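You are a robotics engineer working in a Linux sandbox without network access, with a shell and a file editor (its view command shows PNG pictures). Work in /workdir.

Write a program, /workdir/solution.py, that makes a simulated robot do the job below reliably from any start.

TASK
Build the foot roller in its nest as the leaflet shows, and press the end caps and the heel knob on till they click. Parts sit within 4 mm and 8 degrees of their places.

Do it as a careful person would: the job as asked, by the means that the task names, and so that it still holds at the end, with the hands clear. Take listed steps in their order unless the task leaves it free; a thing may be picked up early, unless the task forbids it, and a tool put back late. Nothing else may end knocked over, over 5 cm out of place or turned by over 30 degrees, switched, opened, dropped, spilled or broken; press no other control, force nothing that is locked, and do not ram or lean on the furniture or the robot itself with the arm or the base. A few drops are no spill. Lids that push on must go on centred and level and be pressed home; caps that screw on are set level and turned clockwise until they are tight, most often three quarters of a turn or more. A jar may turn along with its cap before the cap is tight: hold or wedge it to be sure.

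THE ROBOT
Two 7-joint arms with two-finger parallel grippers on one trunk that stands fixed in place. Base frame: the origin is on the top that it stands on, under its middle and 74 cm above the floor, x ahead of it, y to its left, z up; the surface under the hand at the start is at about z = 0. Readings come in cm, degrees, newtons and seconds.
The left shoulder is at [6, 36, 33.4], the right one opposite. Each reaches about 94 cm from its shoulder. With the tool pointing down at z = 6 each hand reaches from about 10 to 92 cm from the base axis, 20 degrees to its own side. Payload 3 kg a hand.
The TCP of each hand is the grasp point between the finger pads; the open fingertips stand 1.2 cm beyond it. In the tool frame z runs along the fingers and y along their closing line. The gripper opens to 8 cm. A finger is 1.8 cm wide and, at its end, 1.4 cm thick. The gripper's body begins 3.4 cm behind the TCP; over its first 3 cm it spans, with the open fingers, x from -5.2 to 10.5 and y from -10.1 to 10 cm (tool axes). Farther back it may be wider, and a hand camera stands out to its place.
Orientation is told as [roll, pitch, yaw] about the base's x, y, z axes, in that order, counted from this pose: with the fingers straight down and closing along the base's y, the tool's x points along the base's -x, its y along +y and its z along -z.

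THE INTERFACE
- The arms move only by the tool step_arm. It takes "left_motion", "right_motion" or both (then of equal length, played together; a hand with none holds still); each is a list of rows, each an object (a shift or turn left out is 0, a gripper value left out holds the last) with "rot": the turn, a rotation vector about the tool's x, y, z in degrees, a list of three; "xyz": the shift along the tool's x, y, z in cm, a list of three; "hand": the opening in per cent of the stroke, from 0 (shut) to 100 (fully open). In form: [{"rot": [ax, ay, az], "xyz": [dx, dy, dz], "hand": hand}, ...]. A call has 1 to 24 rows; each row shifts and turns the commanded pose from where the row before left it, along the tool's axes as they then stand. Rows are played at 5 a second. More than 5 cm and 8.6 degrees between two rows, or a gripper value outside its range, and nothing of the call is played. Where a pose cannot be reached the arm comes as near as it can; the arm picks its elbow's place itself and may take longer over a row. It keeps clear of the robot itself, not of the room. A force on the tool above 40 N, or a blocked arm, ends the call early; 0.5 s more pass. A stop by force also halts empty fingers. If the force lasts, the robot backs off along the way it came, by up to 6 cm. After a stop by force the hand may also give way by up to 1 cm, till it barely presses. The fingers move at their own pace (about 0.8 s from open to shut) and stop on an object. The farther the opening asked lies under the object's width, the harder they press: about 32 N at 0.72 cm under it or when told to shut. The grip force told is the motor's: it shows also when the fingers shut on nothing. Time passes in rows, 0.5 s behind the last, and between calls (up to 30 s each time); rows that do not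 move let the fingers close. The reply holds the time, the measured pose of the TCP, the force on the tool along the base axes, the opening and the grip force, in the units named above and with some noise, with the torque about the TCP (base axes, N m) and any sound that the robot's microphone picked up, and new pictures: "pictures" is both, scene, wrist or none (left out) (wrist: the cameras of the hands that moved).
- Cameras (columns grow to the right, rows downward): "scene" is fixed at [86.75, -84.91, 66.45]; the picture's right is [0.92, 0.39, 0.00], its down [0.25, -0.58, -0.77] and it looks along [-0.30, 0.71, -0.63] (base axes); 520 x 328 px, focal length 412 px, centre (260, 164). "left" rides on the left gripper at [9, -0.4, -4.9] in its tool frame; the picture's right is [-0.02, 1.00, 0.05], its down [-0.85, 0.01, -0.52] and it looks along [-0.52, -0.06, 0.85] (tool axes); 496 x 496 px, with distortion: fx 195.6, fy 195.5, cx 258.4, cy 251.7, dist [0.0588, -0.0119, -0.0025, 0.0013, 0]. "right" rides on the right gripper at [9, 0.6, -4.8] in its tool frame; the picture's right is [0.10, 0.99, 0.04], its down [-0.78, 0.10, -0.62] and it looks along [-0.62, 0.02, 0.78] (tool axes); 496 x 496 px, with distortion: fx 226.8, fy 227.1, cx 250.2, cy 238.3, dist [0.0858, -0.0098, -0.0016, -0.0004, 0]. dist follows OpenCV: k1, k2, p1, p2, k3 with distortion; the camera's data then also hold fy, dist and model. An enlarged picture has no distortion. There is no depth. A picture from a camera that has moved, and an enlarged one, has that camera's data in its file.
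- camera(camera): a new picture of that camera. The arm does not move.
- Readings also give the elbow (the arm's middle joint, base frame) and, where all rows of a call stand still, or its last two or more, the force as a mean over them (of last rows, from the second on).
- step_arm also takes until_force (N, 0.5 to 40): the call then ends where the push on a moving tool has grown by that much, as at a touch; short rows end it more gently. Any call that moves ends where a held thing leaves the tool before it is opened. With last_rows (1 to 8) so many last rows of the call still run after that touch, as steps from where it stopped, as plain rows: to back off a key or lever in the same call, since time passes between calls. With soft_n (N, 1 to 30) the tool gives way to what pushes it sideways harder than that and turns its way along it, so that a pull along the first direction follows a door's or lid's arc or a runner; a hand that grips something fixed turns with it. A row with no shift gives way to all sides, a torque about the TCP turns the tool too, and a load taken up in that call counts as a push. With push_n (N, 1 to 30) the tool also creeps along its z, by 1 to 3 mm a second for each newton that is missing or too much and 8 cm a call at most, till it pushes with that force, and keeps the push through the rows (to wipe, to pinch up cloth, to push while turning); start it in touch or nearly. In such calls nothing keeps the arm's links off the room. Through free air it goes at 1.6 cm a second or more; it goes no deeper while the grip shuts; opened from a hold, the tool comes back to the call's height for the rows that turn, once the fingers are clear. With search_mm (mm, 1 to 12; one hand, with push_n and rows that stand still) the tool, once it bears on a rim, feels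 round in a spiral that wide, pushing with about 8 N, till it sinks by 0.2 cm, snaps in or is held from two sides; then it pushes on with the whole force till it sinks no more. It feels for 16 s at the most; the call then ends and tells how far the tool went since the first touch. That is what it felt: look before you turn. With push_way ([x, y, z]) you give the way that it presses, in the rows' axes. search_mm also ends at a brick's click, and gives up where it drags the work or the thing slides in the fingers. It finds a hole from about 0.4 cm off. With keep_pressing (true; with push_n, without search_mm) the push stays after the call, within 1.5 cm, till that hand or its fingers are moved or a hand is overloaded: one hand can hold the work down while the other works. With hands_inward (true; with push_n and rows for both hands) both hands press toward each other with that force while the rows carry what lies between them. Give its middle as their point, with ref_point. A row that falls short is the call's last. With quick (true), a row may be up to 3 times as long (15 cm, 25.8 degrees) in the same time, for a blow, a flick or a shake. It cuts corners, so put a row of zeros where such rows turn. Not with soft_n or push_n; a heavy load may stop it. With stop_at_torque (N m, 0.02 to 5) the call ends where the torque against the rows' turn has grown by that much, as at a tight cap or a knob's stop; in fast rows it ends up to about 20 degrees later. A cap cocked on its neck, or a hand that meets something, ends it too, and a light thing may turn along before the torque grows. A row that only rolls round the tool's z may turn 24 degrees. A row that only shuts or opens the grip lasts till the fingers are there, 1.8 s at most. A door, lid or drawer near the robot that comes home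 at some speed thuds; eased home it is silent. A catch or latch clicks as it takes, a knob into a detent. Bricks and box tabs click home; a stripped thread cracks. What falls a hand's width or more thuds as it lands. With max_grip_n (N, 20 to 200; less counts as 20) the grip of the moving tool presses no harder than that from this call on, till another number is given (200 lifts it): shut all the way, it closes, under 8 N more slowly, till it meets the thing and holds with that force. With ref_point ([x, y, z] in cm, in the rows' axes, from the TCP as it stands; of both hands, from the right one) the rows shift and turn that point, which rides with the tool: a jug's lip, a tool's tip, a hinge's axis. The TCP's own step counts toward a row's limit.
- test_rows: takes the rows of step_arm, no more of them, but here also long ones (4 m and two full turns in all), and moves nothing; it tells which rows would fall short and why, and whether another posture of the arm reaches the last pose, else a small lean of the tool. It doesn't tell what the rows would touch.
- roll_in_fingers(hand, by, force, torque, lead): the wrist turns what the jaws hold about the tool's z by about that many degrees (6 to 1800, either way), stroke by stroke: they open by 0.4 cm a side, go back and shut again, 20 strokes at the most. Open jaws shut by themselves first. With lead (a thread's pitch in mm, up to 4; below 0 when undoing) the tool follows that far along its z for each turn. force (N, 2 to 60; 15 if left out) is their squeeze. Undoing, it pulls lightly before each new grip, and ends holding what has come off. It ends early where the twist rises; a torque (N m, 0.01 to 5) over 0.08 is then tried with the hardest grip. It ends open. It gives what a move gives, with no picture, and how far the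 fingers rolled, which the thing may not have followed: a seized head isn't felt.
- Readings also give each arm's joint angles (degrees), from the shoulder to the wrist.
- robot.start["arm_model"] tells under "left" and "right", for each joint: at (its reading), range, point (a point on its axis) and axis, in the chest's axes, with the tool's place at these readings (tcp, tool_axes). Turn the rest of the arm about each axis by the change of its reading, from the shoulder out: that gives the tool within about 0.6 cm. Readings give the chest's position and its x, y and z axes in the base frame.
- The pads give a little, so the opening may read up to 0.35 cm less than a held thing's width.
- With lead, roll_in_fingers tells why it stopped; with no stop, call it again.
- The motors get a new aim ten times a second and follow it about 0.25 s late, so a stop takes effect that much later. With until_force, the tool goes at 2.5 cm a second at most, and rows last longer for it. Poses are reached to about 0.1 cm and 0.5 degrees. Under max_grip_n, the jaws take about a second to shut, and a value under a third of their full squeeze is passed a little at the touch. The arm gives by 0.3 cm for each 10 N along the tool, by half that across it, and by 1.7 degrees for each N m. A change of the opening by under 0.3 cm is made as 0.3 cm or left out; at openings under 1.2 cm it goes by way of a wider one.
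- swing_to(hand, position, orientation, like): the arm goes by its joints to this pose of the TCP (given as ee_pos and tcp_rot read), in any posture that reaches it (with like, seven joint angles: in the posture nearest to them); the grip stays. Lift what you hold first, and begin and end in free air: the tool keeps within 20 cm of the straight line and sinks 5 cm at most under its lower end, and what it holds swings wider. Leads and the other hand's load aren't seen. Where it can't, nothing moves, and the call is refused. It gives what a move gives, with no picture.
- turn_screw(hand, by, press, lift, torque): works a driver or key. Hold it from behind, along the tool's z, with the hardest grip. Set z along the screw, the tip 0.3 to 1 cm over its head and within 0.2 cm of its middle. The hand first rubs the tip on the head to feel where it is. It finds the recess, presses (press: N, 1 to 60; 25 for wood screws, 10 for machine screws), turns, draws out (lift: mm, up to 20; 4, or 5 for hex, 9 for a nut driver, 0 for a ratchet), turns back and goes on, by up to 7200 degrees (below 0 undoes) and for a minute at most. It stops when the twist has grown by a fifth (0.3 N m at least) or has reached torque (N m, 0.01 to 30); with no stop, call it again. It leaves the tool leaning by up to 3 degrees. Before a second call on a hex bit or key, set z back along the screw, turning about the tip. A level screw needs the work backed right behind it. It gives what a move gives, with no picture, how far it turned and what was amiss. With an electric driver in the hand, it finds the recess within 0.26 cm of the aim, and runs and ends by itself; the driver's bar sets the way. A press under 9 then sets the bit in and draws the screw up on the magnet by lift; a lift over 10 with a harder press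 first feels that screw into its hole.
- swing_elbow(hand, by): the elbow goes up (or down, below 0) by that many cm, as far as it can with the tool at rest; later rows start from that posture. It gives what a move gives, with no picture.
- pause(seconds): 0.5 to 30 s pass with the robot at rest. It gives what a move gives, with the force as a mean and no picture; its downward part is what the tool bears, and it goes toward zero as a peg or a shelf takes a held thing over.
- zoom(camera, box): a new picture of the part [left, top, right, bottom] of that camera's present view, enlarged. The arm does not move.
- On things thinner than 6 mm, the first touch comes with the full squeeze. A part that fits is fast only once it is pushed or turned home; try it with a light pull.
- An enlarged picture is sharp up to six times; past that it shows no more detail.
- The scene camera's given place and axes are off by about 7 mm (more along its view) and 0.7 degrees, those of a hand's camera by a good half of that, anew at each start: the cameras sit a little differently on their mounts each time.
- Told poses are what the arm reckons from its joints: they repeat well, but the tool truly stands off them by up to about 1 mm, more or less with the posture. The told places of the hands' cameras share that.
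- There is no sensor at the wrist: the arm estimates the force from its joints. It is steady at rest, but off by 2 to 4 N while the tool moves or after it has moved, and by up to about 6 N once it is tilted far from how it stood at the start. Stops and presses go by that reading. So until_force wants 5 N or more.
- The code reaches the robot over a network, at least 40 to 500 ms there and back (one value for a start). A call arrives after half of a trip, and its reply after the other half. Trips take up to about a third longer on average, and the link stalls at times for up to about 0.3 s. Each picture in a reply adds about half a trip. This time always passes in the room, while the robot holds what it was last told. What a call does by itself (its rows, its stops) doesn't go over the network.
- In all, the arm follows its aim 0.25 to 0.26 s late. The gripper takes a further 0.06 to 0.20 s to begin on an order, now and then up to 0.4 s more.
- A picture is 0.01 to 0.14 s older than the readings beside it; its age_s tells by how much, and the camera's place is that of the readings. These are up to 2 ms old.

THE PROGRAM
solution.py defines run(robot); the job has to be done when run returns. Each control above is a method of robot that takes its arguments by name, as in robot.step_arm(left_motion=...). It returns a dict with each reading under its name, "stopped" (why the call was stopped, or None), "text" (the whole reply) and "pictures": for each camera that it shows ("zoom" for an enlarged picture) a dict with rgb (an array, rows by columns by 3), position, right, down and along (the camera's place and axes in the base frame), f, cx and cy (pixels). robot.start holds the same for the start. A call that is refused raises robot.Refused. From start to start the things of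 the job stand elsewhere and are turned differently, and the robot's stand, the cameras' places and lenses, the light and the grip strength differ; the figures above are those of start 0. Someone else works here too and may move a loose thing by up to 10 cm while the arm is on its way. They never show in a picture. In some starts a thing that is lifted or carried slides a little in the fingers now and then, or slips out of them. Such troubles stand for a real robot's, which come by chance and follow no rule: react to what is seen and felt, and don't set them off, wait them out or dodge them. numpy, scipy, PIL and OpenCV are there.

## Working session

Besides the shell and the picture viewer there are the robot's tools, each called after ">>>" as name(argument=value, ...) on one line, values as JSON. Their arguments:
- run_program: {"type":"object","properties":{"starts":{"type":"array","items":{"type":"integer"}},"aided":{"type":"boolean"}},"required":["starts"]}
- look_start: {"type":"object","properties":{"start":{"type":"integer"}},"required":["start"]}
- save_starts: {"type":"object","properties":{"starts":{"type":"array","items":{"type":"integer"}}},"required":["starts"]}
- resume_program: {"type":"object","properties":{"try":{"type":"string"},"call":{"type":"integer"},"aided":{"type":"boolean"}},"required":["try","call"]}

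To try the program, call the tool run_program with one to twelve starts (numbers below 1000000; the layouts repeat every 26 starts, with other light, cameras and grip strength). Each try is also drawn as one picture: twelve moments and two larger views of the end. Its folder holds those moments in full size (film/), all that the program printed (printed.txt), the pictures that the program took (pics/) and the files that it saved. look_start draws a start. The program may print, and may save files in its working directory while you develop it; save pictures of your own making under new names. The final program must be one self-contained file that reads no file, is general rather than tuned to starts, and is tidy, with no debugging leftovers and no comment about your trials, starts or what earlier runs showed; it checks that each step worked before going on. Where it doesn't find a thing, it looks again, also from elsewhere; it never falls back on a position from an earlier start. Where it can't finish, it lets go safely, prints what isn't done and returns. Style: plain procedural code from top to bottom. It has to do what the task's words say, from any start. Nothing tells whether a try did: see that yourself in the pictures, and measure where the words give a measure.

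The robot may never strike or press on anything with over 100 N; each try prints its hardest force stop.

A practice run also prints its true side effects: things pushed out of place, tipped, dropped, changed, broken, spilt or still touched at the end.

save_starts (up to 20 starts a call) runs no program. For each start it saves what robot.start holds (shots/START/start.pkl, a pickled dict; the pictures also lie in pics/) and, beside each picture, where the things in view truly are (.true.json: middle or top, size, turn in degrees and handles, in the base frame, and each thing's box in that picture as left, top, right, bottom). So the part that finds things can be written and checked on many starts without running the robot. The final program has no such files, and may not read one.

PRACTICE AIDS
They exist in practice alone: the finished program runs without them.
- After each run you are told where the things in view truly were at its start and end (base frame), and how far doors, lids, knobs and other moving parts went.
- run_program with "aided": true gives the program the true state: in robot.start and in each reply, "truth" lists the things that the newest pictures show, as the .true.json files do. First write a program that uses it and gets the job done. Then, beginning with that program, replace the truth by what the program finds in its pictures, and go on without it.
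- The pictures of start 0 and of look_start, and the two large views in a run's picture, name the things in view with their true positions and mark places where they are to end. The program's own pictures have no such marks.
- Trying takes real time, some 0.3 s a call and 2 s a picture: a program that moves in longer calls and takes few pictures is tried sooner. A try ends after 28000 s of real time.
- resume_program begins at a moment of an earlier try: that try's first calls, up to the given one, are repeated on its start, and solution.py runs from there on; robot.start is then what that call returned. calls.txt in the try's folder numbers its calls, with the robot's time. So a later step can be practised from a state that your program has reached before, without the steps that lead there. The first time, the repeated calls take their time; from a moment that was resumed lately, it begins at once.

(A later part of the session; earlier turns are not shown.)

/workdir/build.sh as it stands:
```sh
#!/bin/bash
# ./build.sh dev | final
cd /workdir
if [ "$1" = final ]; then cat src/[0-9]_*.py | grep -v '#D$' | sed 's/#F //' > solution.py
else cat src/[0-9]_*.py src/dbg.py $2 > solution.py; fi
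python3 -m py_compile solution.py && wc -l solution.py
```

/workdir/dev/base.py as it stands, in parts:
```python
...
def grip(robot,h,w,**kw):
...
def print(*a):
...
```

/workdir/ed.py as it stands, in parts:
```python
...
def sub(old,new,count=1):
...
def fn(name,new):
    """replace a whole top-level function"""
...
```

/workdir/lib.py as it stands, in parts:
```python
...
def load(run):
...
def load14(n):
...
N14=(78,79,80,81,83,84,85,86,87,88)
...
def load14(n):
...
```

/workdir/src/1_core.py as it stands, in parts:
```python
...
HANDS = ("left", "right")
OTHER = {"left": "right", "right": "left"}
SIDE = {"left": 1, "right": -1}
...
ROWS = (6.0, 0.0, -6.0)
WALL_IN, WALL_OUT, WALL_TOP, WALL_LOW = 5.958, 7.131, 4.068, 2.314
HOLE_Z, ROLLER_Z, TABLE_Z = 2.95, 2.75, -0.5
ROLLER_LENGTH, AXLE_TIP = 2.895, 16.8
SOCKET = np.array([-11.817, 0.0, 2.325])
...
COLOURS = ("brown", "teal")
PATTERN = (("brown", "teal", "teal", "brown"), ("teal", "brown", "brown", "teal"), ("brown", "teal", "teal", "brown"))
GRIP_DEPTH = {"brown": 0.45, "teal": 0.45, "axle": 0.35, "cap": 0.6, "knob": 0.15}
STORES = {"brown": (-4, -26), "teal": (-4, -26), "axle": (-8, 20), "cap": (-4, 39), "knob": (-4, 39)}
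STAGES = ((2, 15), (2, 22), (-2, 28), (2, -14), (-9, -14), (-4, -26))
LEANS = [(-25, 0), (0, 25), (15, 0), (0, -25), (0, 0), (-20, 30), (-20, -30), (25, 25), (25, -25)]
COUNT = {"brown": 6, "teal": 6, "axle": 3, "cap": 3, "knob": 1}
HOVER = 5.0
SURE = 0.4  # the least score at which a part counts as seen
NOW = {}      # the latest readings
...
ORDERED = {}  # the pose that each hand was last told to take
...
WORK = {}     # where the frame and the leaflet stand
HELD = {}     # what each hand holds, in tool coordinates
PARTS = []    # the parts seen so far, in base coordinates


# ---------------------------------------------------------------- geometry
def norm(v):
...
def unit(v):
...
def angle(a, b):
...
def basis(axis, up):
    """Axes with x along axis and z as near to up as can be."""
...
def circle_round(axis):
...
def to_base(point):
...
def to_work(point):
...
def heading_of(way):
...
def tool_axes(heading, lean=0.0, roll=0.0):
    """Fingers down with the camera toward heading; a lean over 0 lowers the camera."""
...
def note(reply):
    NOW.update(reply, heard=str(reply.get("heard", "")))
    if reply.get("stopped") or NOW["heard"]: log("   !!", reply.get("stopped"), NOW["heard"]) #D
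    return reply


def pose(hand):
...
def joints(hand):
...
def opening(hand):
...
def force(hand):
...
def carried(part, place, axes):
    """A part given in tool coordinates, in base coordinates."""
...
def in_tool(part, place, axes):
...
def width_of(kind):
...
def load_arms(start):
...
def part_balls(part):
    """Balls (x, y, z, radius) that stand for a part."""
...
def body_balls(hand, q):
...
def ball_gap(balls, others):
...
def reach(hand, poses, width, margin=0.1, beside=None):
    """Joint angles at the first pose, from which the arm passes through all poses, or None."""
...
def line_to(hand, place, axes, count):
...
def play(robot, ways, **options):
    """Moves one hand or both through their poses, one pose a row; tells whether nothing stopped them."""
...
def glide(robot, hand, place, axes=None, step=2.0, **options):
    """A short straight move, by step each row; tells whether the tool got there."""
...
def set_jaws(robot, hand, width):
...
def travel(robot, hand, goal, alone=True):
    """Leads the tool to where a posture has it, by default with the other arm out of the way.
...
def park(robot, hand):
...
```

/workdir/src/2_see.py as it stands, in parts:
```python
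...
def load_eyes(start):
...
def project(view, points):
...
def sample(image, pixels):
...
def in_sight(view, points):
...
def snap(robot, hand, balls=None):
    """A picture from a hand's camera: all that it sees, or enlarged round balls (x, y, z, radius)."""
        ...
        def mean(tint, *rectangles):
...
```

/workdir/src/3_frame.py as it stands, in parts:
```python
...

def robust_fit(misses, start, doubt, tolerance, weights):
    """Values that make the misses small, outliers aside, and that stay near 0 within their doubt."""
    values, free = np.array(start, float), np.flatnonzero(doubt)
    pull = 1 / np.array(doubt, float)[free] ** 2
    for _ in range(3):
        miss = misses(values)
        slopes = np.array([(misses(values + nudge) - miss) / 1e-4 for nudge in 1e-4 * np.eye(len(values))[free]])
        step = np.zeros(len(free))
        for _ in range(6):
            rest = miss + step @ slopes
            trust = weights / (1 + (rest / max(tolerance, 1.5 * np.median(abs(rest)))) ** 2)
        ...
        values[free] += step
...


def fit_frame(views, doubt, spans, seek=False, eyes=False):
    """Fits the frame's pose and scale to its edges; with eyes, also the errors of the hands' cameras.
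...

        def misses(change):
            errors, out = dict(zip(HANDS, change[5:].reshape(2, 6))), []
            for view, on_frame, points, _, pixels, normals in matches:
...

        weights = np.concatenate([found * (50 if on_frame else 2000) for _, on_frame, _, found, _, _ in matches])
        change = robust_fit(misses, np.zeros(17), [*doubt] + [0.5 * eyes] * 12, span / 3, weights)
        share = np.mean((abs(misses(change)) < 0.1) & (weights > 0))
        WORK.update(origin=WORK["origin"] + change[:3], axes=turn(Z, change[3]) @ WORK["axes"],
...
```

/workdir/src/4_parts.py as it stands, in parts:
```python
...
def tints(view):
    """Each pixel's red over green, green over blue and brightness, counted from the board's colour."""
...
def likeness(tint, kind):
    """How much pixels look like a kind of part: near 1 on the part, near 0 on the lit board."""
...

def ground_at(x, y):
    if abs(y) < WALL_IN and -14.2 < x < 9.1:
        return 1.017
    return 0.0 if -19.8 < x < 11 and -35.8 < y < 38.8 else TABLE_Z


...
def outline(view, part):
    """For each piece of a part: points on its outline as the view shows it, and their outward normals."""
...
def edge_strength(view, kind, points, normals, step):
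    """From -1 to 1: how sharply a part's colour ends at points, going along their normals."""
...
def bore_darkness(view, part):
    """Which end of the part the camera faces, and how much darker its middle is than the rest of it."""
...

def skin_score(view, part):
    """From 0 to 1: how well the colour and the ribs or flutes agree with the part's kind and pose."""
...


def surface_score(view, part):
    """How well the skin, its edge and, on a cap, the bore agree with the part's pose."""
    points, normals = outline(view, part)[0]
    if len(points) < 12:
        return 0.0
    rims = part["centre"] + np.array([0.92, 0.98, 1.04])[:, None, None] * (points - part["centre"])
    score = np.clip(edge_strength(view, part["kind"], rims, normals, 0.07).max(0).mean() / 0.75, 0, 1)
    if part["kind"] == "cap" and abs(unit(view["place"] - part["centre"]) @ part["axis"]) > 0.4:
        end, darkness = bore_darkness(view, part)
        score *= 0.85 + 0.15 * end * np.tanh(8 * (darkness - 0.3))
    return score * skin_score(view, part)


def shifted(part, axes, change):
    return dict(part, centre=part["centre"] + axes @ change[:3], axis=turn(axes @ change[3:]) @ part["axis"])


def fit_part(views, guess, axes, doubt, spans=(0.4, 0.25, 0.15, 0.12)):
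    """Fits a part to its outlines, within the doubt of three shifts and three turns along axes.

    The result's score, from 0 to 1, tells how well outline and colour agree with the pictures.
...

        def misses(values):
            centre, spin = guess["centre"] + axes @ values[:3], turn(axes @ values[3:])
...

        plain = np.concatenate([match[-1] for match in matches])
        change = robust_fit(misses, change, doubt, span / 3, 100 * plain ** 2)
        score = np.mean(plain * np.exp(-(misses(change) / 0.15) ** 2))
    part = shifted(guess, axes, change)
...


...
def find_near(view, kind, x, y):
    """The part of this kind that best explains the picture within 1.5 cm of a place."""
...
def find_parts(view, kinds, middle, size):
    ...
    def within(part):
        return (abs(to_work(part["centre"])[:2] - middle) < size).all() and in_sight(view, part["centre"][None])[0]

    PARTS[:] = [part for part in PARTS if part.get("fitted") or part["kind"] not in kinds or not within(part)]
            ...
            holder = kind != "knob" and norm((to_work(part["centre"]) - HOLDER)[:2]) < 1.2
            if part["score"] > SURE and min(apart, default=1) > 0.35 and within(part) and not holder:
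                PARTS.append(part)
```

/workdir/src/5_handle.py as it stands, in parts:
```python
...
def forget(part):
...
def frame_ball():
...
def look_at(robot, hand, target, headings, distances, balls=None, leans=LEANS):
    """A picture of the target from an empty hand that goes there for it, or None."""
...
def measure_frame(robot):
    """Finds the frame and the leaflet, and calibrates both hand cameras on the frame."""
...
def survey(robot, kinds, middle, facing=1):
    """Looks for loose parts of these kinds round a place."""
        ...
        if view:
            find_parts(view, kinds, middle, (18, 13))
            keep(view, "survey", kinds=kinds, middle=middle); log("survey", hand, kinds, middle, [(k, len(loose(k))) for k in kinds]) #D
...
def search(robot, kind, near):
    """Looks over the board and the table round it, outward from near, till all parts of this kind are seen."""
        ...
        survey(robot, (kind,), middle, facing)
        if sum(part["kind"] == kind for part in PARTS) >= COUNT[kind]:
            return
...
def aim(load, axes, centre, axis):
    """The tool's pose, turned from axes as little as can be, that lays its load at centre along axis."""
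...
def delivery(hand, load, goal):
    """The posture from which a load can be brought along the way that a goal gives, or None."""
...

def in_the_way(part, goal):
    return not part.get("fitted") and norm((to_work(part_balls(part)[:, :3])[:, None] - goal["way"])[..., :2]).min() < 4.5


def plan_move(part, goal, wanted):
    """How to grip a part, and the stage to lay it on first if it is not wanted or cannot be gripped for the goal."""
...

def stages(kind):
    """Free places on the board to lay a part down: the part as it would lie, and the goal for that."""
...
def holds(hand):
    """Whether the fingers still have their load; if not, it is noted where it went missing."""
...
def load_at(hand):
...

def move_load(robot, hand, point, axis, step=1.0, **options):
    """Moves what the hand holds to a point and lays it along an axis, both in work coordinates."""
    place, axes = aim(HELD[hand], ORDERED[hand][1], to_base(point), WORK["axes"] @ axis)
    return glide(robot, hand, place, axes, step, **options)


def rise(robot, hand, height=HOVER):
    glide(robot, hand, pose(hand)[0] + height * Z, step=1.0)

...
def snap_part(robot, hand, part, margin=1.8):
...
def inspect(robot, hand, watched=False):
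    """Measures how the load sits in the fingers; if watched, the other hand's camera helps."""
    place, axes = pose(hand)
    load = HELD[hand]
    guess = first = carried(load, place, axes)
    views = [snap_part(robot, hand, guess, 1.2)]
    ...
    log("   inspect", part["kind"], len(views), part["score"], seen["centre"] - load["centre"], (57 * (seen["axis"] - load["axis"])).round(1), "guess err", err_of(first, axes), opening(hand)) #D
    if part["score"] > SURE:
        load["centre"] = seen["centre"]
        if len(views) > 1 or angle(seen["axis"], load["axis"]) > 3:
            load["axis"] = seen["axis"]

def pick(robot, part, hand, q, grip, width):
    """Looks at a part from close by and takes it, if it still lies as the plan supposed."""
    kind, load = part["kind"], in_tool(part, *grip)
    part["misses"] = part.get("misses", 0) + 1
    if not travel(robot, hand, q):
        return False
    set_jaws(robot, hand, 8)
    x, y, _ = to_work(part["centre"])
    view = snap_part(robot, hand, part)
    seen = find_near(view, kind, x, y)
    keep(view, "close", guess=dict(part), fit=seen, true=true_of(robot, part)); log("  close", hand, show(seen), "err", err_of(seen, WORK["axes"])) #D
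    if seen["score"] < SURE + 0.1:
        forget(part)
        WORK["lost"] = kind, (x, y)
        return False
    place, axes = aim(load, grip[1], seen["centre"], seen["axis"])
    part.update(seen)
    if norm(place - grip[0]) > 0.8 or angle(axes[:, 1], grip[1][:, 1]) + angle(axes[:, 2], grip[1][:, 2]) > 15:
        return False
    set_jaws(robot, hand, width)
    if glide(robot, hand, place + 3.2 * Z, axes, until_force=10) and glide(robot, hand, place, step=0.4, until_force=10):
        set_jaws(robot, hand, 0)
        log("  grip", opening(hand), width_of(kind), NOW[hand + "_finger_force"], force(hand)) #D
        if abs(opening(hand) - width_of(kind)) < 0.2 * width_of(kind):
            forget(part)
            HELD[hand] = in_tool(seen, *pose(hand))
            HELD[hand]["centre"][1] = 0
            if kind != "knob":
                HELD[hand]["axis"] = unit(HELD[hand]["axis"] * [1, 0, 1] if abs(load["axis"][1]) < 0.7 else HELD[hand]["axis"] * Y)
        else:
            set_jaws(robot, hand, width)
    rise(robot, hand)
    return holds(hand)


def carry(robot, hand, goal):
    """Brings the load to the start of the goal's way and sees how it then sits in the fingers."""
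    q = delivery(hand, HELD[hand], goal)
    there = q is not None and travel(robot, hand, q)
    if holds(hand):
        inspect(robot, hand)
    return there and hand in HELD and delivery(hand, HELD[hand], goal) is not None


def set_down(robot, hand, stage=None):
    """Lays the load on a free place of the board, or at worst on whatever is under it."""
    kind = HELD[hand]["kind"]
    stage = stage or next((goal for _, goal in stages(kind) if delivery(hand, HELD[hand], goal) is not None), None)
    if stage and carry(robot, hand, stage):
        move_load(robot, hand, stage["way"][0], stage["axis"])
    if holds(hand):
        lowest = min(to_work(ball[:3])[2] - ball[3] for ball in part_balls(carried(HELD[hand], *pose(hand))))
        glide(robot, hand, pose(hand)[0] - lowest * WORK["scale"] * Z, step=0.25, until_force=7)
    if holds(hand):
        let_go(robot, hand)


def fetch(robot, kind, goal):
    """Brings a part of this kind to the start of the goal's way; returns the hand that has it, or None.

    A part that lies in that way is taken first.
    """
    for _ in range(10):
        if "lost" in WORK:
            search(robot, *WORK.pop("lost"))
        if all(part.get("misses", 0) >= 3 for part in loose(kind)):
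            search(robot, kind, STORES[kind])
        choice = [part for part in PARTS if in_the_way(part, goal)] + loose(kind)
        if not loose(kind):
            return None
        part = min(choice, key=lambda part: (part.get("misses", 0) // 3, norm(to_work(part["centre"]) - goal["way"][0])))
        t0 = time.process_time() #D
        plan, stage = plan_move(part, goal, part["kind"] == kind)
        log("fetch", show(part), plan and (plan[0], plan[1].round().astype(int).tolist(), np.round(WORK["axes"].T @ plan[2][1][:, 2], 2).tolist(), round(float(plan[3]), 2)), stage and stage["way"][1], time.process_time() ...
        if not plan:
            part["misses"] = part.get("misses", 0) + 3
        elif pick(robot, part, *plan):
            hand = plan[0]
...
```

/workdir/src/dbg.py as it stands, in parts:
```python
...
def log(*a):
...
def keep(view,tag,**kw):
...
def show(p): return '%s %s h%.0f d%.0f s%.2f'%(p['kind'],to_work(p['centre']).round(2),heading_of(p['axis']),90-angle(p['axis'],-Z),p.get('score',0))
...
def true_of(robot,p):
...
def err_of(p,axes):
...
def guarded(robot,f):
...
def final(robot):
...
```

```bash
cd /workdir && cat > dev/t_like.py <<'E'
exec(open('lib.py').read())
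S={}
np.set_printoptions(precision=3)
for n in N14:
    D=load14(n);P=[p for p in pickle.load(open('dev/parts%d.pkl'%n,'rb')) if p['kind']=='brown'];R={}
    for v in D['shots']:
        if v['camera']=='scene' or v['tag'] not in ('rollers','frame'): continue
        for p in (P if v['tag']!='frame' else [dict(kind='brown',centre=to_base((x,y,ROLLER_Z)),axis=WORK['axes'][:,1]) for x in ROWS for y in (-4.3,-1.4,1.4,4.3)]):
            if not in_sight(v,p['centre']+2*np.r_[np.eye(3),-np.eye(3)]).all() or angle(v['place']-p['centre'],Z)>50: continue
            kind=p['kind']
            _, across, front = basis(p["axis"], v["place"] - p["centre"]).T
            r_, al = np.linspace(-0.7, 0.7, 30)[:, None], np.linspace(-0.7, 0.7, 30)
            patch = al[:, None, None] * p['axis'] + np.sin(r_) * across + np.cos(r_) * front
            tint = sample(tints(v), project(v, p['centre'] + (0.25 if kind=='knob' else 0.48) * width_of(kind) * patch))
            L=tint[...,2].mean(1); sp=abs(np.fft.rfft((L-L.mean())*np.hanning(30)))/7
            k=kind if v['tag']!='frame' else 'none'
            S.setdefault(k,[]).append(sp)
            R.setdefault(k,[]).append([np.median(likeness(tint,kind)),sp[5:8].max(),np.median(likeness(tint,kind))*np.median(abs(np.diff(L)))])
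    print(n,*['%s %s-%s'%(k,np.min(r,0),np.max(r,0))+' |' for k,r in sorted(R.items())])
for k in S: print(k,np.median(S[k],0))
E
python3 dev/t_like.py
```

```text
78 brown [0.697 0.066 0.054]-[1.409 0.144 0.211] | none [-0.085  0.    -0.   ]-[0.672 0.034 0.033] |
79 brown [1.11  0.082 0.119]-[1.628 0.165 0.313] | none [-0.059  0.001 -0.   ]-[0.829 0.043 0.039] |
80 brown [0.715 0.059 0.05 ]-[1.357 0.129 0.166] | none [-0.096  0.001 -0.001]-[0.939 0.028 0.032] |
81 brown [0.847 0.058 0.073]-[1.339 0.13  0.174] | none [-0.02   0.001 -0.   ]-[0.637 0.014 0.016] |
83 brown [0.899 0.049 0.073]-[1.567 0.166 0.358] | none [0.017 0.    0.   ]-[0.814 0.03  0.044] |
84 brown [0.604 0.048 0.045]-[1.449 0.121 0.168] | none [-0.046  0.    -0.   ]-[0.912 0.028 0.034] |
85 brown [0.543 0.046 0.023]-[1.311 0.135 0.202] | none [-0.15   0.001 -0.001]-[0.623 0.029 0.023] |
86 brown [0.793 0.057 0.064]-[1.658 0.147 0.249] | none [0.007 0.001 0.   ]-[0.953 0.032 0.033] |
87 brown [0.751 0.044 0.044]-[1.54  0.174 0.322] | none [-0.006  0.    -0.   ]-[0.958 0.033 0.046] |
88 brown [0.789 0.062 0.073]-[1.237 0.175 0.212] | none [-0.099  0.    -0.001]-[0.478 0.024 0.023] |
none [0.023 0.054 0.021 0.006 0.003 0.002 0.002 0.001 0.001 0.001 0.    0.    0.    0.    0.    0.   ]
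brown [0.026 0.036 0.022 0.146 0.225 0.092 0.008 0.032 0.044 0.016 0.002 0.003 0.003 0.002 0.002 0.002]
```

```bash
cd /workdir && sed -i 's/sp\[5:8\].max()/sp[4]/' dev/t_like.py && python3 dev/t_like.py | head -10
```

```text
78 brown [0.697 0.171 0.054]-[1.409 0.3   0.211] | none [-0.085  0.    -0.   ]-[0.672 0.064 0.033] |
79 brown [1.11  0.22  0.119]-[1.628 0.397 0.313] | none [-0.059  0.    -0.   ]-[0.829 0.079 0.039] |
80 brown [0.715 0.157 0.05 ]-[1.357 0.289 0.166] | none [-0.096  0.    -0.001]-[0.939 0.048 0.032] |
81 brown [0.847 0.163 0.073]-[1.339 0.292 0.174] | none [-0.02  0.   -0.  ]-[0.637 0.045 0.016] |
83 brown [0.899 0.122 0.073]-[1.567 0.404 0.358] | none [0.017 0.    0.   ]-[0.814 0.075 0.044] |
84 brown [0.604 0.108 0.045]-[1.449 0.269 0.168] | none [-0.046  0.    -0.   ]-[0.912 0.06  0.034] |
85 brown [0.543 0.091 0.023]-[1.311 0.313 0.202] | none [-0.15   0.    -0.001]-[0.623 0.058 0.023] |
86 brown [0.793 0.174 0.064]-[1.658 0.313 0.249] | none [0.007 0.    0.   ]-[0.953 0.062 0.033] |
87 brown [0.751 0.115 0.044]-[1.54  0.437 0.322] | none [-0.006  0.    -0.   ]-[0.958 0.046 0.046] |
88 brown [0.789 0.174 0.073]-[1.237 0.402 0.212] | none [-0.099  0.    -0.001]-[0.478 0.041 0.023] |
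```

```bash
cd /workdir && python3 - <<'E'
from ed import *
sub('''    NOW.update(reply, heard=str(reply.get("heard", "")))
    if reply.get("stopped") or NOW["heard"]: log("   !!", reply.get("stopped"), NOW["heard"]) #D
''','''    heard = str(reply.get("heard", ""))
    NOW.update(reply, clicks=NOW.get("clicks", 0) + ("snap" in heard or "click" in heard))
    if reply.get("stopped") or heard: log("   !!", str(reply.get("stopped")).replace("the force on the tool changed by as much as was asked; the commanded pose now lies on the row's line, as far along as the tool got", "touch"), heard) #D
''')
sub('''PARTS = []    # the parts seen so far, in base coordinates
''','''PARTS = []    # the parts seen so far, in base coordinates
MISSED = []   # the places where a grip has failed
''')
fn('skin_score','''
def skin(view, part):
    """The tints of a patch on the side of a part that faces the camera, its rows along the axis."""
    kind = part["kind"]
    _, across, front = basis(part["axis"], view["place"] - part["centre"]).T
    round_, along = np.linspace(-0.7, 0.7, 30)[:, None], np.linspace(-0.1 if kind in ("cap", "axle") else -0.7, 0.7, 30)
    patch = along[:, None, None] * part["axis"] + np.sin(round_) * across + np.cos(round_) * front
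    return sample(tints(view), project(view, part["centre"] + (0.25 if kind == "knob" else 0.48) * width_of(kind) * patch))


def shows(view, part):
    """Whether a fitted roller or knob is there: the teal ones by their colour, the brown ones by their ribs."""
    tint = skin(view, part)
    if part["kind"] != "brown":
        return np.median(likeness(tint, part["kind"])) > 0.3
    light = tint[..., 2].mean(1)
    ribs = abs(np.fft.rfft((light - light.mean()) * np.hanning(len(light))))[4]
    return ribs > 0.5 and np.median(likeness(tint, "teal")) < 0.3
''')
fn('surface_score','''
def surface_score(view, part):
    """How well the colour, its edge, the ribs or flutes and, on a cap, the bore agree with the part's pose."""
    kind, tint = part["kind"], skin(view, part)
    points, normals = outline(view, part)[0]
    if len(points) < 12:
        return 0.0
    rims = part["centre"] + np.array([0.92, 0.98, 1.04])[:, None, None] * (points - part["centre"])
    score = np.clip(edge_strength(view, kind, rims, normals, 0.07).max(0).mean() / 0.75, 0, 1)
    score *= np.clip(np.median(likeness(tint, kind)) / 0.3, 0, 1)
    if kind not in ("knob", "axle"):
        ribs, flutes = [np.diff(tint[..., 2].mean(axis)).var() + 1e-5 for axis in (1, 0)]
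        score *= 0.6 + 0.4 * (ribs if kind == "brown" else flutes) / (ribs + flutes)
        if kind == "brown":
            score *= 0.5 + 0.5 * np.tanh(ribs / 0.002)
    if kind == "cap" and abs(unit(view["place"] - part["centre"]) @ part["axis"]) > 0.4:
        end, darkness = bore_darkness(view, part)
        score *= 0.85 + 0.15 * end * np.tanh(8 * (darkness - 0.3))
    return score
''')
sub('''STORES = {"brown": (-4, -26), "teal": (-4, -26), "axle": (-8, 20), "cap": (-4, 39), "knob": (-4, 39)}
''','''STORES = {"brown": (-4, -25), "teal": (-4, -25), "axle": (-8, 21), "cap": (-4, 39), "knob": (-4, 39)}
''')
sub('(18, 13))','(18, 14))')
fn('loose','''
def loose(*kinds):
    return [part for part in PARTS if part["kind"] in kinds and not part.get("fitted")]


def misses(part):
    return sum(norm(place - part["centre"]) < 1.2 for place in MISSED)
''')
sub('''        def misses(change):
            errors''','''        def residuals(change):
            errors''')
sub('''robust_fit(misses, np.zeros(17)''','''robust_fit(residuals, np.zeros(17)''')
sub('''np.mean((abs(misses(change)) < 0.1)''','''np.mean((abs(residuals(change)) < 0.1)''')
sub('''def robust_fit(misses, start, doubt, tolerance, weights):
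    """Values that make the misses small''','''def robust_fit(residuals, start, doubt, tolerance, weights):
    """Values that make the residuals small''')
sub('''miss = misses(values)
        slopes = np.array([(misses(values''','''miss = residuals(values)
        slopes = np.array([(residuals(values''')
sub('''        def misses(values):''','''        def residuals(values):''')
sub('''robust_fit(misses, change, doubt''','''robust_fit(residuals, change, doubt''')
sub('''np.exp(-(misses(change) / 0.15)''','''np.exp(-(residuals(change) / 0.15)''')
sub('''        if sum(part["kind"] == kind for part in PARTS) >= COUNT[kind]:''','''        if sum(part["kind"] == kind and misses(part) < 3 for part in PARTS) >= COUNT[kind]:''')
fn('in_the_way','''
def in_the_way(part, goal):
    return norm((to_work(part_balls(part)[:, :3])[:, None] - goal["way"])[..., :2]).min() < 4.5
''')
sub('''def stages(kind):''','''def next_move(kind, goal):
    """The part to take next, with its plan: one in the goal's way, one of this kind, or one that crowds it."""
    wanted = sorted(loose(kind), key=lambda part: (misses(part) // 2, norm(to_work(part["centre"]) - goal["way"][0])))
    others = [part for part in loose(*COUNT) if misses(part) < 3]
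    blocking = [part for part in others if in_the_way(part, goal) or in_frame(*to_work(part["centre"])[:2])]
    crowding = [part for first in wanted for part in others
                if part["kind"] != kind and ball_gap(part_balls(part), part_balls(first)) < 4]
    for part in blocking + wanted + crowding:
        t0 = time.process_time() #D
        plan, stage = plan_move(part, goal, part["kind"] == kind)
        log("fetch", show(part), plan and (plan[0], plan[1].round().astype(int).tolist(), np.round(WORK["axes"].T @ plan[2][1][:, 2], 2).tolist(), round(float(plan[3]), 2)), stage and stage["way"][1], time.process_time() - t0) #D
        if plan:
            return part, plan, stage
    return None, None, None


def stages(kind):''')
sub('''def ground_at(x, y):
    if abs(y) < WALL_IN and -14.2 < x < 9.1:
''','''def in_frame(x, y):
    return abs(y) < WALL_IN and -14.2 < x < 9.1


def ground_at(x, y):
    if in_frame(x, y):
''')
fn('pick','''
def pick(robot, part, hand, q, grip, width):
    """Looks at a part from close by and takes it, if it still lies as the plan supposed."""
    kind, load = part["kind"], in_tool(part, *grip)
    if not travel(robot, hand, q):
        return False
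    set_jaws(robot, hand, 8)
    x, y, _ = to_work(part["centre"])
    view = snap_part(robot, hand, part)
    seen = find_near(view, kind, x, y)
    keep(view, "close", guess=dict(part), fit=seen, true=true_of(robot, part)); log("  close", hand, show(seen), "err", err_of(seen, WORK["axes"])) #D
    if seen["score"] < SURE + (0.1 if misses(part) == 0 else -0.1):
        forget(part)
        WORK["lost"] = kind, (x, y)
        return False
    place, axes = aim(load, grip[1], seen["centre"], seen["axis"])
    part.update(seen)
    if norm(place - grip[0]) > 0.8 or angle(axes[:, 1], grip[1][:, 1]) + angle(axes[:, 2], grip[1][:, 2]) > 15:
        return False
    set_jaws(robot, hand, width)
    if glide(robot, hand, place + 3.2 * Z, axes, until_force=10) and glide(robot, hand, place, step=0.4, until_force=10):
        set_jaws(robot, hand, 0)
        log("  grip", opening(hand), width_of(kind), NOW[hand + "_finger_force"], force(hand)) #D
        if abs(opening(hand) - width_of(kind)) < 0.2 * width_of(kind):
            forget(part)
            HELD[hand] = in_tool(seen, *pose(hand))
            HELD[hand]["centre"][1] = 0
            if kind != "knob":
                HELD[hand]["axis"] = unit(HELD[hand]["axis"] * (Y if abs(load["axis"][1]) > 0.7 else X + Z))
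        else:
            set_jaws(robot, hand, width)
    rise(robot, hand)
    return hand in HELD
''')
fn('fetch','''
def fetch(robot, kind, goal):
    """Brings a part of this kind to the start of the goal's way; returns the hand that has it, or None."""
    for _ in range(12):
        if "lost" in WORK:
            search(robot, *WORK.pop("lost"))
        if all(misses(part) >= 3 for part in loose(kind)):
            search(robot, kind, STORES[kind])
        part, plan, stage = next_move(kind, goal)
        if not plan:
            return None
        hand = plan[0]
        if not pick(robot, part, *plan):
            MISSED.append(part["centre"])
        elif not stage and carry(robot, hand, goal):
            return hand
        if holds(hand):
            set_down(robot, hand, stage)
    return None
''')
fn('carry','''
def carry(robot, hand, goal):
    """Brings the load to the start of the goal's way and sees how it then sits in the fingers."""
    q = delivery(hand, HELD[hand], goal) if holds(hand) else None
    if q is None or not travel(robot, hand, q) or not holds(hand):
        return False
    inspect(robot, hand)
    return delivery(hand, HELD[hand], goal) is not None
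''')
E
cat > src/6_job.py <<'E'
# ---------------------------------------------------------------- the steps of the job

def refit_frame(view):
    """Measures the frame anew, as it can creep; tells whether the picture was good for that."""
    before = dict(WORK)
    share = fit_frame([view], [0.3, 0.3, 0.05, 0.5, 0], (0.4, 0.25, 0.12))
    log("   refit", share, (WORK["origin"] - before["origin"]) @ WORK["axes"], heading_of(before["axes"][:, 0])); keep(view, "refit", before=before) #D
    if share < 0.85:
        WORK.update(before)
    return share >= 0.85


def review(robot, parts):
    """Looks at the frame from above, from both sides if need be; returns the parts that don't show."""
    for hand in sorted(HANDS, key=lambda hand: norm(pose(hand)[0] - WORK["origin"])):
        headings = [SIDE[hand] * heading for heading in (-90, -60, -120, 90, 60, 120, 0, 180)]
        view = look_at(robot, hand, to_base([-2.5, 0, 2]), headings, [22, 28], frame_ball())
        if view:
            refit_frame(view)
            parts = [part for part in parts if not shows(view, part)]
            log("  review", hand, [show(p) for p in parts]) #D
            if not parts:
                break
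    return parts


def slot_y(slot):
    return WALL_IN - (slot + 0.5) * ROLLER_LENGTH


def row_of(x):
    """The rollers that the leaflet shows in a row, from the side where the axle goes in."""
    return [{"kind": kind, "centre": to_base((x, slot_y(slot), ROLLER_Z)), "axis": WORK["axes"][:, 1], "slot": slot}
            for slot, kind in enumerate(PATTERN[ROWS.index(x)])]


def place_roller(robot, kind, x, slot):
    """Lowers a roller into its row, a little short of its place, and slides it up to its neighbour."""
    last = any(part.get("fitted") == (x, slot + 1) for part in PARTS) or slot == 3
    entry = slot_y(slot) - (0.2 if last else 0.5)
    goal = {"hands": ("right", "left"), "axis": Y, "headings": (90, -90), "lean": 15,
            "way": [(x, entry, 7.0), (x, entry, ROLLER_Z + 0.3)]}
    hand = fetch(robot, kind, goal)
    if not hand:
        return False
    refit_frame(snap(robot, hand, frame_ball()))
    low, on_wall = ROLLER_Z + 0.12, WALL_TOP + 1.7
    for _ in range(7):
        move_load(robot, hand, (x, entry, 6.7), Y)
        move_load(robot, hand, (x, entry, low), Y, 0.2, until_force=8)
        if holds(hand) and low + 0.35 < load_at(hand)[2] < on_wall - 0.2:
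            move_load(robot, hand, (x, entry, low), Y, 0.2, until_force=16)
        if not holds(hand):
            return False
        height = load_at(hand)[2]
        log("  lowered", entry, load_at(hand), force(hand)) #D
        if height < low + 0.35:
            if not last:
                move_load(robot, hand, (x, slot_y(slot) + 0.35, low + 0.05), Y, 0.1, until_force=7)
            return let_go(robot, hand, fitted=(x, slot))
        entry += 0.1 if slot == 3 and abs(height - on_wall) < 0.17 else -0.1 if last else -0.35
        move_load(robot, hand, load_at(hand) * [1, 1, 0] + 6.7 * Z, Y)
    set_down(robot, hand)
    return False


def fill_row(robot, x):
    """Lays in a row's rollers, and again those that a look from above then doesn't show."""
    survey(robot, COLOURS, STORES["brown"])
    missing = row_of(x)
    for _ in range(3):
        for roller in missing:
            PARTS[:] = [part for part in PARTS if part.get("fitted") != (x, roller["slot"])]
            if not any(place_roller(robot, roller["kind"], x, roller["slot"]) for _ in range(3)):
                break
        missing = review(robot, row_of(x))
        if not missing:
            return True
    return False


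def place_axle(robot, x):
    """Threads an axle through the near wall, the row of rollers and the far wall."""
    home = WALL_OUT + 1.03
    start = WALL_OUT + AXLE_TIP + 0.8
    goal = {"hands": ("left", "right"), "axis": -Y, "headings": (90,), "lean": 25,
            "way": [(x, start + 1, HOLE_Z + 2.5)] + [(x, y, HOLE_Z) for y in np.linspace(start, home + 0.3, 10)]}
    survey(robot, ("axle", "knob", "cap"), STORES["axle"])
    hand = fetch(robot, "axle", goal)
    if not hand:
        return False
    y = start
    for count, (dx, dz) in enumerate(NUDGES):
        if count % 3 == 0 and y == start:
            move_load(robot, hand, (x, start + 0.5, HOLE_Z + 0.5), -Y)
            inspect(robot, hand, watched=True)
            park(robot, OTHER[hand])
        move_load(robot, hand, (x + dx, y, HOLE_Z + dz), -Y)
        for point, step, limit in (((x + dx, start - 3, HOLE_Z + dz), 0.2, 8),
                                   ((x + dx, home + 3.5, HOLE_Z + dz), 0.5, 12),
                                   ((x + dx / 2, home - 0.1, HOLE_Z + dz / 2), 0.25, 12)):
            if point[1] < y and not move_load(robot, hand, point, -Y, step, until_force=limit):
                break
        if not holds(hand):
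            return False
        log("  pushed", dx, dz, load_at(hand), force(hand) @ WORK["axes"]) #D
        if load_at(hand)[1] < home + 0.35:
            return let_go(robot, hand, fitted=True)
        y = load_at(hand)[1] + 1 if load_at(hand)[1] < start - 2 else start
        move_load(robot, hand, (x + dx, y, HOLE_Z + dz), -Y)
    move_load(robot, hand, (x, start + 1, HOLE_Z), -Y)
    set_down(robot, hand)
    return False


def press(robot, ways, clicks):
    """Presses with each hand along its way, harder and harder, till one more click is heard; then eases off."""
    rest = {hand: force(hand) for hand in ways}
    first = {hand: pose(hand)[0] for hand in ways}
    for wanted in [4] * 3 + list(range(6, 33, 2)) + [32] * 3:
        if NOW["clicks"] > clicks or sum((pose(hand)[0] - first[hand]) @ way for hand, way in ways.items()) > 1.5:
            break
        lacking = {hand: wanted + (force(hand) - rest[hand]) @ way for hand, way in ways.items()}
        if not play(robot, {hand: [(ORDERED[hand][0] + np.clip(lacking[hand] / 35, -0.1, 0.2) * way, ORDERED[hand][1])]
                            for hand, way in ways.items()}):
            break
        log("   press", wanted, *[np.r_[-(force(h) - rest[h]) @ w, (pose(h)[0] - first[h]) @ w] for h, w in ways.items()]) #D
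    play(robot, {hand: line_to(hand, pose(hand)[0] - 0.05 * way, ORDERED[hand][1], 5) for hand, way in ways.items()})
    return NOW["clicks"] > clicks


def back_axle(robot, hand, x):
    """Sets the side of the shut fingers behind an axle's head."""
    beside = body_balls(OTHER[hand], joints(OTHER[hand]))
    touch = to_base((x, WALL_OUT + 2.05, HOLE_Z)) + WORK["axes"] @ [0, 0.95, 0.1]
    away = WORK["axes"][:, 1]
    way = [touch + 2 * away + HOVER * Z, touch + 1.5 * away, touch + 0.5 * away]
    for roll, lean, heading in product((0, 15, -15, 30, -30), (0, 8, 16), (90, 70, 110)):
        axes = tool_axes(heading, lean, roll)
        q = reach(hand, [(place, axes) for place in way], 0, margin=0.0, beside=beside)
        if q is not None:
            set_jaws(robot, hand, 0)
            log("  back", roll, lean, heading, q.round()) #D
            if travel(robot, hand, q, alone=False) and glide(robot, hand, way[1], axes, until_force=10):
                glide(robot, hand, touch, axes, 0.2, until_force=7)
                return True
    log("  no backing pose") #D
    return False


def slip_on(robot, hand, home, axis, across):
    """Feels, along axis and round home, for where the load goes on as far as its catch."""
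    for nudge in NUDGES:
        point = home + np.array(nudge) @ across
        move_load(robot, hand, point - 1.7 * axis, axis)
        move_load(robot, hand, point - 0.3 * axis, axis, 0.12, until_force=8)
        if not holds(hand):
            return False
        log("  slipped on", nudge, load_at(hand) - home, force(hand) @ WORK["axes"]) #D
        if (home - load_at(hand)) @ axis < 0.65:
            return True
        move_load(robot, hand, point - 1.7 * axis, axis)
    return False


def place_cap(robot, x):
    """Slips a cap on an axle's tip and presses it home against the other hand.

    The way starts over the bare board, against which the cap shows well in the fingers.
    """
    home = np.array([x, -WALL_OUT - 1.2, HOLE_Z - 0.07])
    goal = {"hands": ("right",), "axis": Y, "headings": (-90,), "lean": 20,
            "way": [home + [0, -13, 1.5], home - 2.5 * Y, home - 0.1 * Y]}
    survey(robot, ("knob", "cap"), STORES["cap"])
    hand = fetch(robot, "cap", goal)
    if not hand:
        return False
    other, ahead, clicks = OTHER[hand], WORK["axes"][:, 1], NOW["clicks"]
    move_load(robot, hand, goal["way"][1], Y)
    if holds(hand) and back_axle(robot, other, x):
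        clicked = slip_on(robot, hand, home, Y, [X, Z]) and press(robot, {hand: ahead, other: -ahead}, clicks)
        glide(robot, other, pose(other)[0] + ahead)
        rise(robot, other)
        if clicked:
            return let_go(robot, hand, fitted=True)
    move_load(robot, hand, goal["way"][1], Y, 0.3, until_force=10)
    set_down(robot, hand)
    return False


def place_knob(robot):
    """Sets the knob's peg in the socket and presses it home."""
    home = SOCKET + 2.45 * Z
    goal = {"hands": ("left", "right"), "axis": -Z, "headings": (90, -90, 60, -60, 120, -120, 30, -30, 0), "lean": 46,
            "way": [home + 4 * Z, home]}
    survey(robot, ("knob",), STORES["knob"])
    hand = fetch(robot, "knob", goal)
    if not hand:
        return False
    clicks = NOW["clicks"]
    move_load(robot, hand, home + 2 * Z, -Z)
    inspect(robot, hand, watched=True)
    sideways = pose(hand)[1][:, 1] @ WORK["axes"] * [1, 1, 0]
    if slip_on(robot, hand, home, -Z, [sideways, np.cross(Z, sideways)]) and press(robot, {hand: -Z}, clicks):
        return let_go(robot, hand, fitted=True)
    move_load(robot, hand, goal["way"][0], -Z, 0.3, until_force=10)
    set_down(robot, hand)
    return False


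def build(robot):
    """Takes the leaflet's steps in their order; returns what is left undone, if anything."""
    if not measure_frame(robot):
        return "everything, as the frame was not found"
    survey(robot, ("axle", "knob", "cap"), STORES["axle"])
    survey(robot, ("knob", "cap"), STORES["cap"])
    for p in PARTS: log("   ", show(p)) #D
    for number, x in enumerate(ROWS, 1):
        if not fill_row(robot, x):
            return f"the rollers of row {number}, and all steps after them"
        if not any(place_axle(robot, x) for _ in range(3)):
            return f"the axle of row {number}, and all steps after it"
    for number, x in enumerate(ROWS, 1):
        review(robot, [])
        if not any(place_cap(robot, x) for _ in range(3)):
            return f"the end cap of row {number}, and all steps after it"
    review(robot, [])
    if not any(place_knob(robot) for _ in range(3)):
        return "the heel knob"
    if review(robot, [roller for x in ROWS for roller in row_of(x)] + [part for part in PARTS if part["kind"] == "knob" and part.get("fitted")]):
        return "the last look does not show every roller and the knob in its place"
    return None


def run(robot):
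    note(robot.start)
    load_arms(robot.start)
    load_eyes(robot.start)
    undone = guarded(robot, build) #D
    #F undone = build(robot)
    for hand in sorted(HANDS, key=lambda hand: norm(pose(hand)[0] - WORK["origin"])):
        park(robot, hand)
    final(robot) #D
    print("Not done: " + undone if undone else "The foot roller is built.")


E
python3 - <<'E'
import sys; sys.path.insert(0,'/workdir')
from ed import *
sub('''COUNT = {''','''NUDGES = ((0, 0), (0, -0.22), (0, 0.22), (0, 0), (0.22, 0), (-0.22, 0), (0, -0.45), (0, 0.45))
COUNT = {''')
fn('move_load','''
def move_load(robot, hand, point, axis, step=1.0, **options):
    """Moves what the hand holds to a point and lays it along an axis, both in work coordinates."""
    if not holds(hand):
        return False
    place, axes = aim(HELD[hand], ORDERED[hand][1], to_base(point), WORK["axes"] @ axis)
    return glide(robot, hand, place, axes, step, **options)
''')
fn('let_go','''
def let_go(robot, hand, fitted=False):
    """Opens the fingers and lifts the hand; tells whether they still had their load."""
    if norm(ORDERED[hand][0] - pose(hand)[0]) > 0.15:
        glide(robot, hand, *pose(hand), step=0.3)
    had = holds(hand)
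    if had:
        PARTS.append(dict(carried(HELD.pop(hand), *pose(hand)), fitted=fitted))
        set_jaws(robot, hand, opening(hand) + 0.8)
        log("  let go", show(PARTS[-1])) #D
    rise(robot, hand)
    return had
''')
fn('set_down','''
def set_down(robot, hand, stage=None):
    """Lays the load on a free place of the board, or at worst on whatever is under it."""
    if not holds(hand):
        return
    stage = stage or next((goal for _, goal in stages(HELD[hand]["kind"]) if delivery(hand, HELD[hand], goal) is not None), None)
    if stage and carry(robot, hand, stage):
        move_load(robot, hand, stage["way"][0], stage["axis"])
    if holds(hand):
        lowest = min(to_work(ball[:3])[2] - ball[3] for ball in part_balls(carried(HELD[hand], *pose(hand))))
        glide(robot, hand, pose(hand)[0] - lowest * WORK["scale"] * Z, step=0.25, until_force=7)
        let_go(robot, hand)
''')
sub('''the other hand's camera helps."""
''','''the other hand's camera helps."""
    if not holds(hand):
        return
''')
sub('''    if part["score"] > SURE:
        load["centre"] = seen["centre"]
''','''    if part["score"] > SURE and norm(seen["centre"] - load["centre"]) < 1.5 * part["score"]:
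        load["centre"] = seen["centre"]
''')
E
cd /workdir; ./build.sh dev; sed -i "s/^ZN=.*/ZN={'rollers':(COLOURS,(-4,-25),(18,14)),'axles':(('axle','knob','cap'),(-8,21),(18,14)),'caps':(('knob','cap'),(-4,39),(18,14))}/" dev/t_find.py; rm v/a.png; python3 dev/t_find.py
```

```text
1601 solution.py
78 | 3a75 k91? | 3a70 k98? | 1k88 3c88 | 1k93 3c89 | 6b59 6t80 | 6b61 6t84
79 | 2a79 a89! c97? | 2a80 a80! c93? | 1k94 3c93 | 1k94 3c93 | 6b60 6t87 | 6b60 6t89
80 | 3a82 | 3a87 | 1k61 3c91 | 1k85 3c93 | 6b52 6t85 | 6b60 6t83
81 | 2a78 a82! | 2a71 a82! a43? c89? | 1k95 3c86 | 1k96 3c84 | 6b55 6t79 | 6b61 6t79
83 | 3a75 | 3a79 | 1k93 4c44 | 1k91 4c62 | 5b73 6t88 b47? | 6b74 6t87
84 | 3a73 | 3a43 | 1k92 3c92 | 1k90 3c91 | 4b50 6t78 b56! | 6b47 6t76
85 | 3a61 | 3a55 | 1k77 3c67 | 1k82 3c84 | 5b47 6t85 | 4b43 6t74 b60! b49!
86 | 3a68 c49? | 3a78 | 1k87 3c71 | 1k86 3c63 | 6b60 6t81 | 6b54 6t79
87 | 3a68 | 3a72 | 1k82 3c88 | 1k82 3c91 | 6b69 6t81 | 6b50 6t73
88 | 3a78 | 3a76 | 1k62 4c81 | 1k81 4c81 | 6b64 6t81 | 6b59 6t79
brown [-0.    0.   -0.01  0.14] [0.12 0.22 0.08 4.78]
teal [-0.01  0.01 -0.06  0.08] [0.13 0.08 0.1  2.44]
axle [-0.06 -0.01 -0.03  0.37] [0.13 0.09 0.14 1.17]
cap [-0.01  0.04  0.04 -0.13] [0.08 0.08 0.09 1.75]
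```

View /workdir/v/a.png

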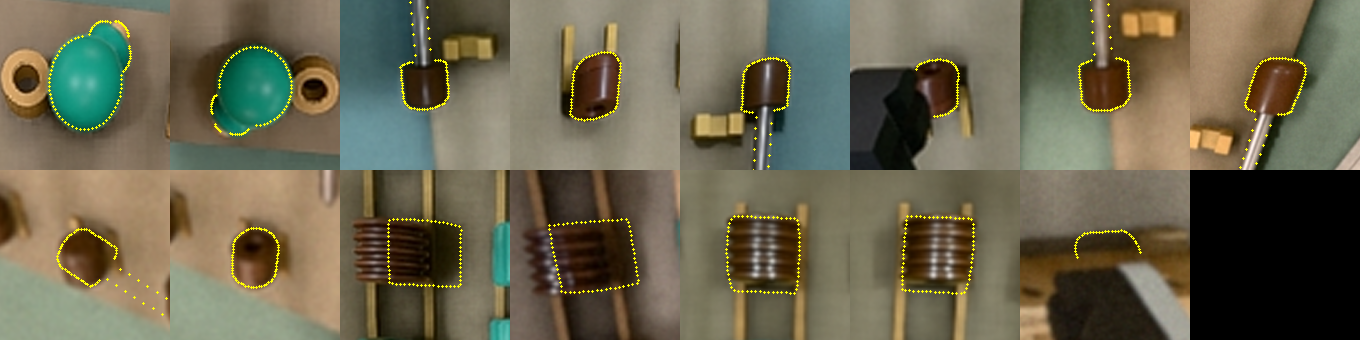

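```bash
cd /workdir && python3 - <<'E'
from ed import *
sub('''        return (abs(to_work(part["centre"])[:2] - middle) < size).all() and in_sight(view, part["centre"][None])[0]
''','''        rim = part["centre"] + 0.8 * circle_round(Z)
        return (abs(to_work(part["centre"])[:2] - middle) < size).all() and in_sight(view, rim).all()
''')
sub('''            if part["score"] > SURE and min(apart, default=1) > 0.35 and within(part) and not holder:
''','''            surplus = sum(other["kind"] == kind and misses(other) < 3 for other in PARTS) >= COUNT[kind]
            if part["score"] > SURE + 0.25 * surplus and min(apart, default=1) > 0.35 and within(part) and not holder:
''')
E
python3 dev/t_find.py | head -10; ./build.sh dev
```

```text
78 | 3a75 k91? | 3a70 k98? | 1k88 3c88 | 1k93 3c89 | 6b59 6t80 | 6b61 6t84
79 | 2a79 a89! c97? | 2a80 a80! | 1k94 3c93 | 1k94 3c93 | 6b60 6t87 | 6b60 6t89
80 | 3a82 | 3a87 | 1k61 3c91 | 1k85 3c93 | 6b52 6t85 | 6b60 6t83
81 | 2a78 a82! | 2a71 a82! c89? | 1k95 3c86 | 1k96 3c84 | 6b55 6t79 | 6b61 6t79
83 | 3a75 | 3a79 | 1k93 3c89 | 1k91 3c90 | 5b73 6t88 b47? | 6b74 6t87
84 | 3a73 | 3a43 | 1k92 3c92 | 1k90 3c91 | 4b50 6t78 b56! | 6b47 6t76
85 | 3a61 | 3a55 | 1k77 3c67 | 1k82 3c84 | 5b47 6t85 | 4b43 6t74 b60! b49!
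86 | 3a68 | 3a78 | 1k87 3c71 | 1k86 3c63 | 6b60 6t81 | 6b54 6t79
87 | 3a68 | 3a72 | 1k82 3c88 | 1k82 3c91 | 6b69 6t81 | 6b50 6t73
88 | 3a78 | 3a76 | 1k62 4c81 | 1k81 4c81 | 6b64 6t81 | 6b59 6t79
1603 solution.py
```

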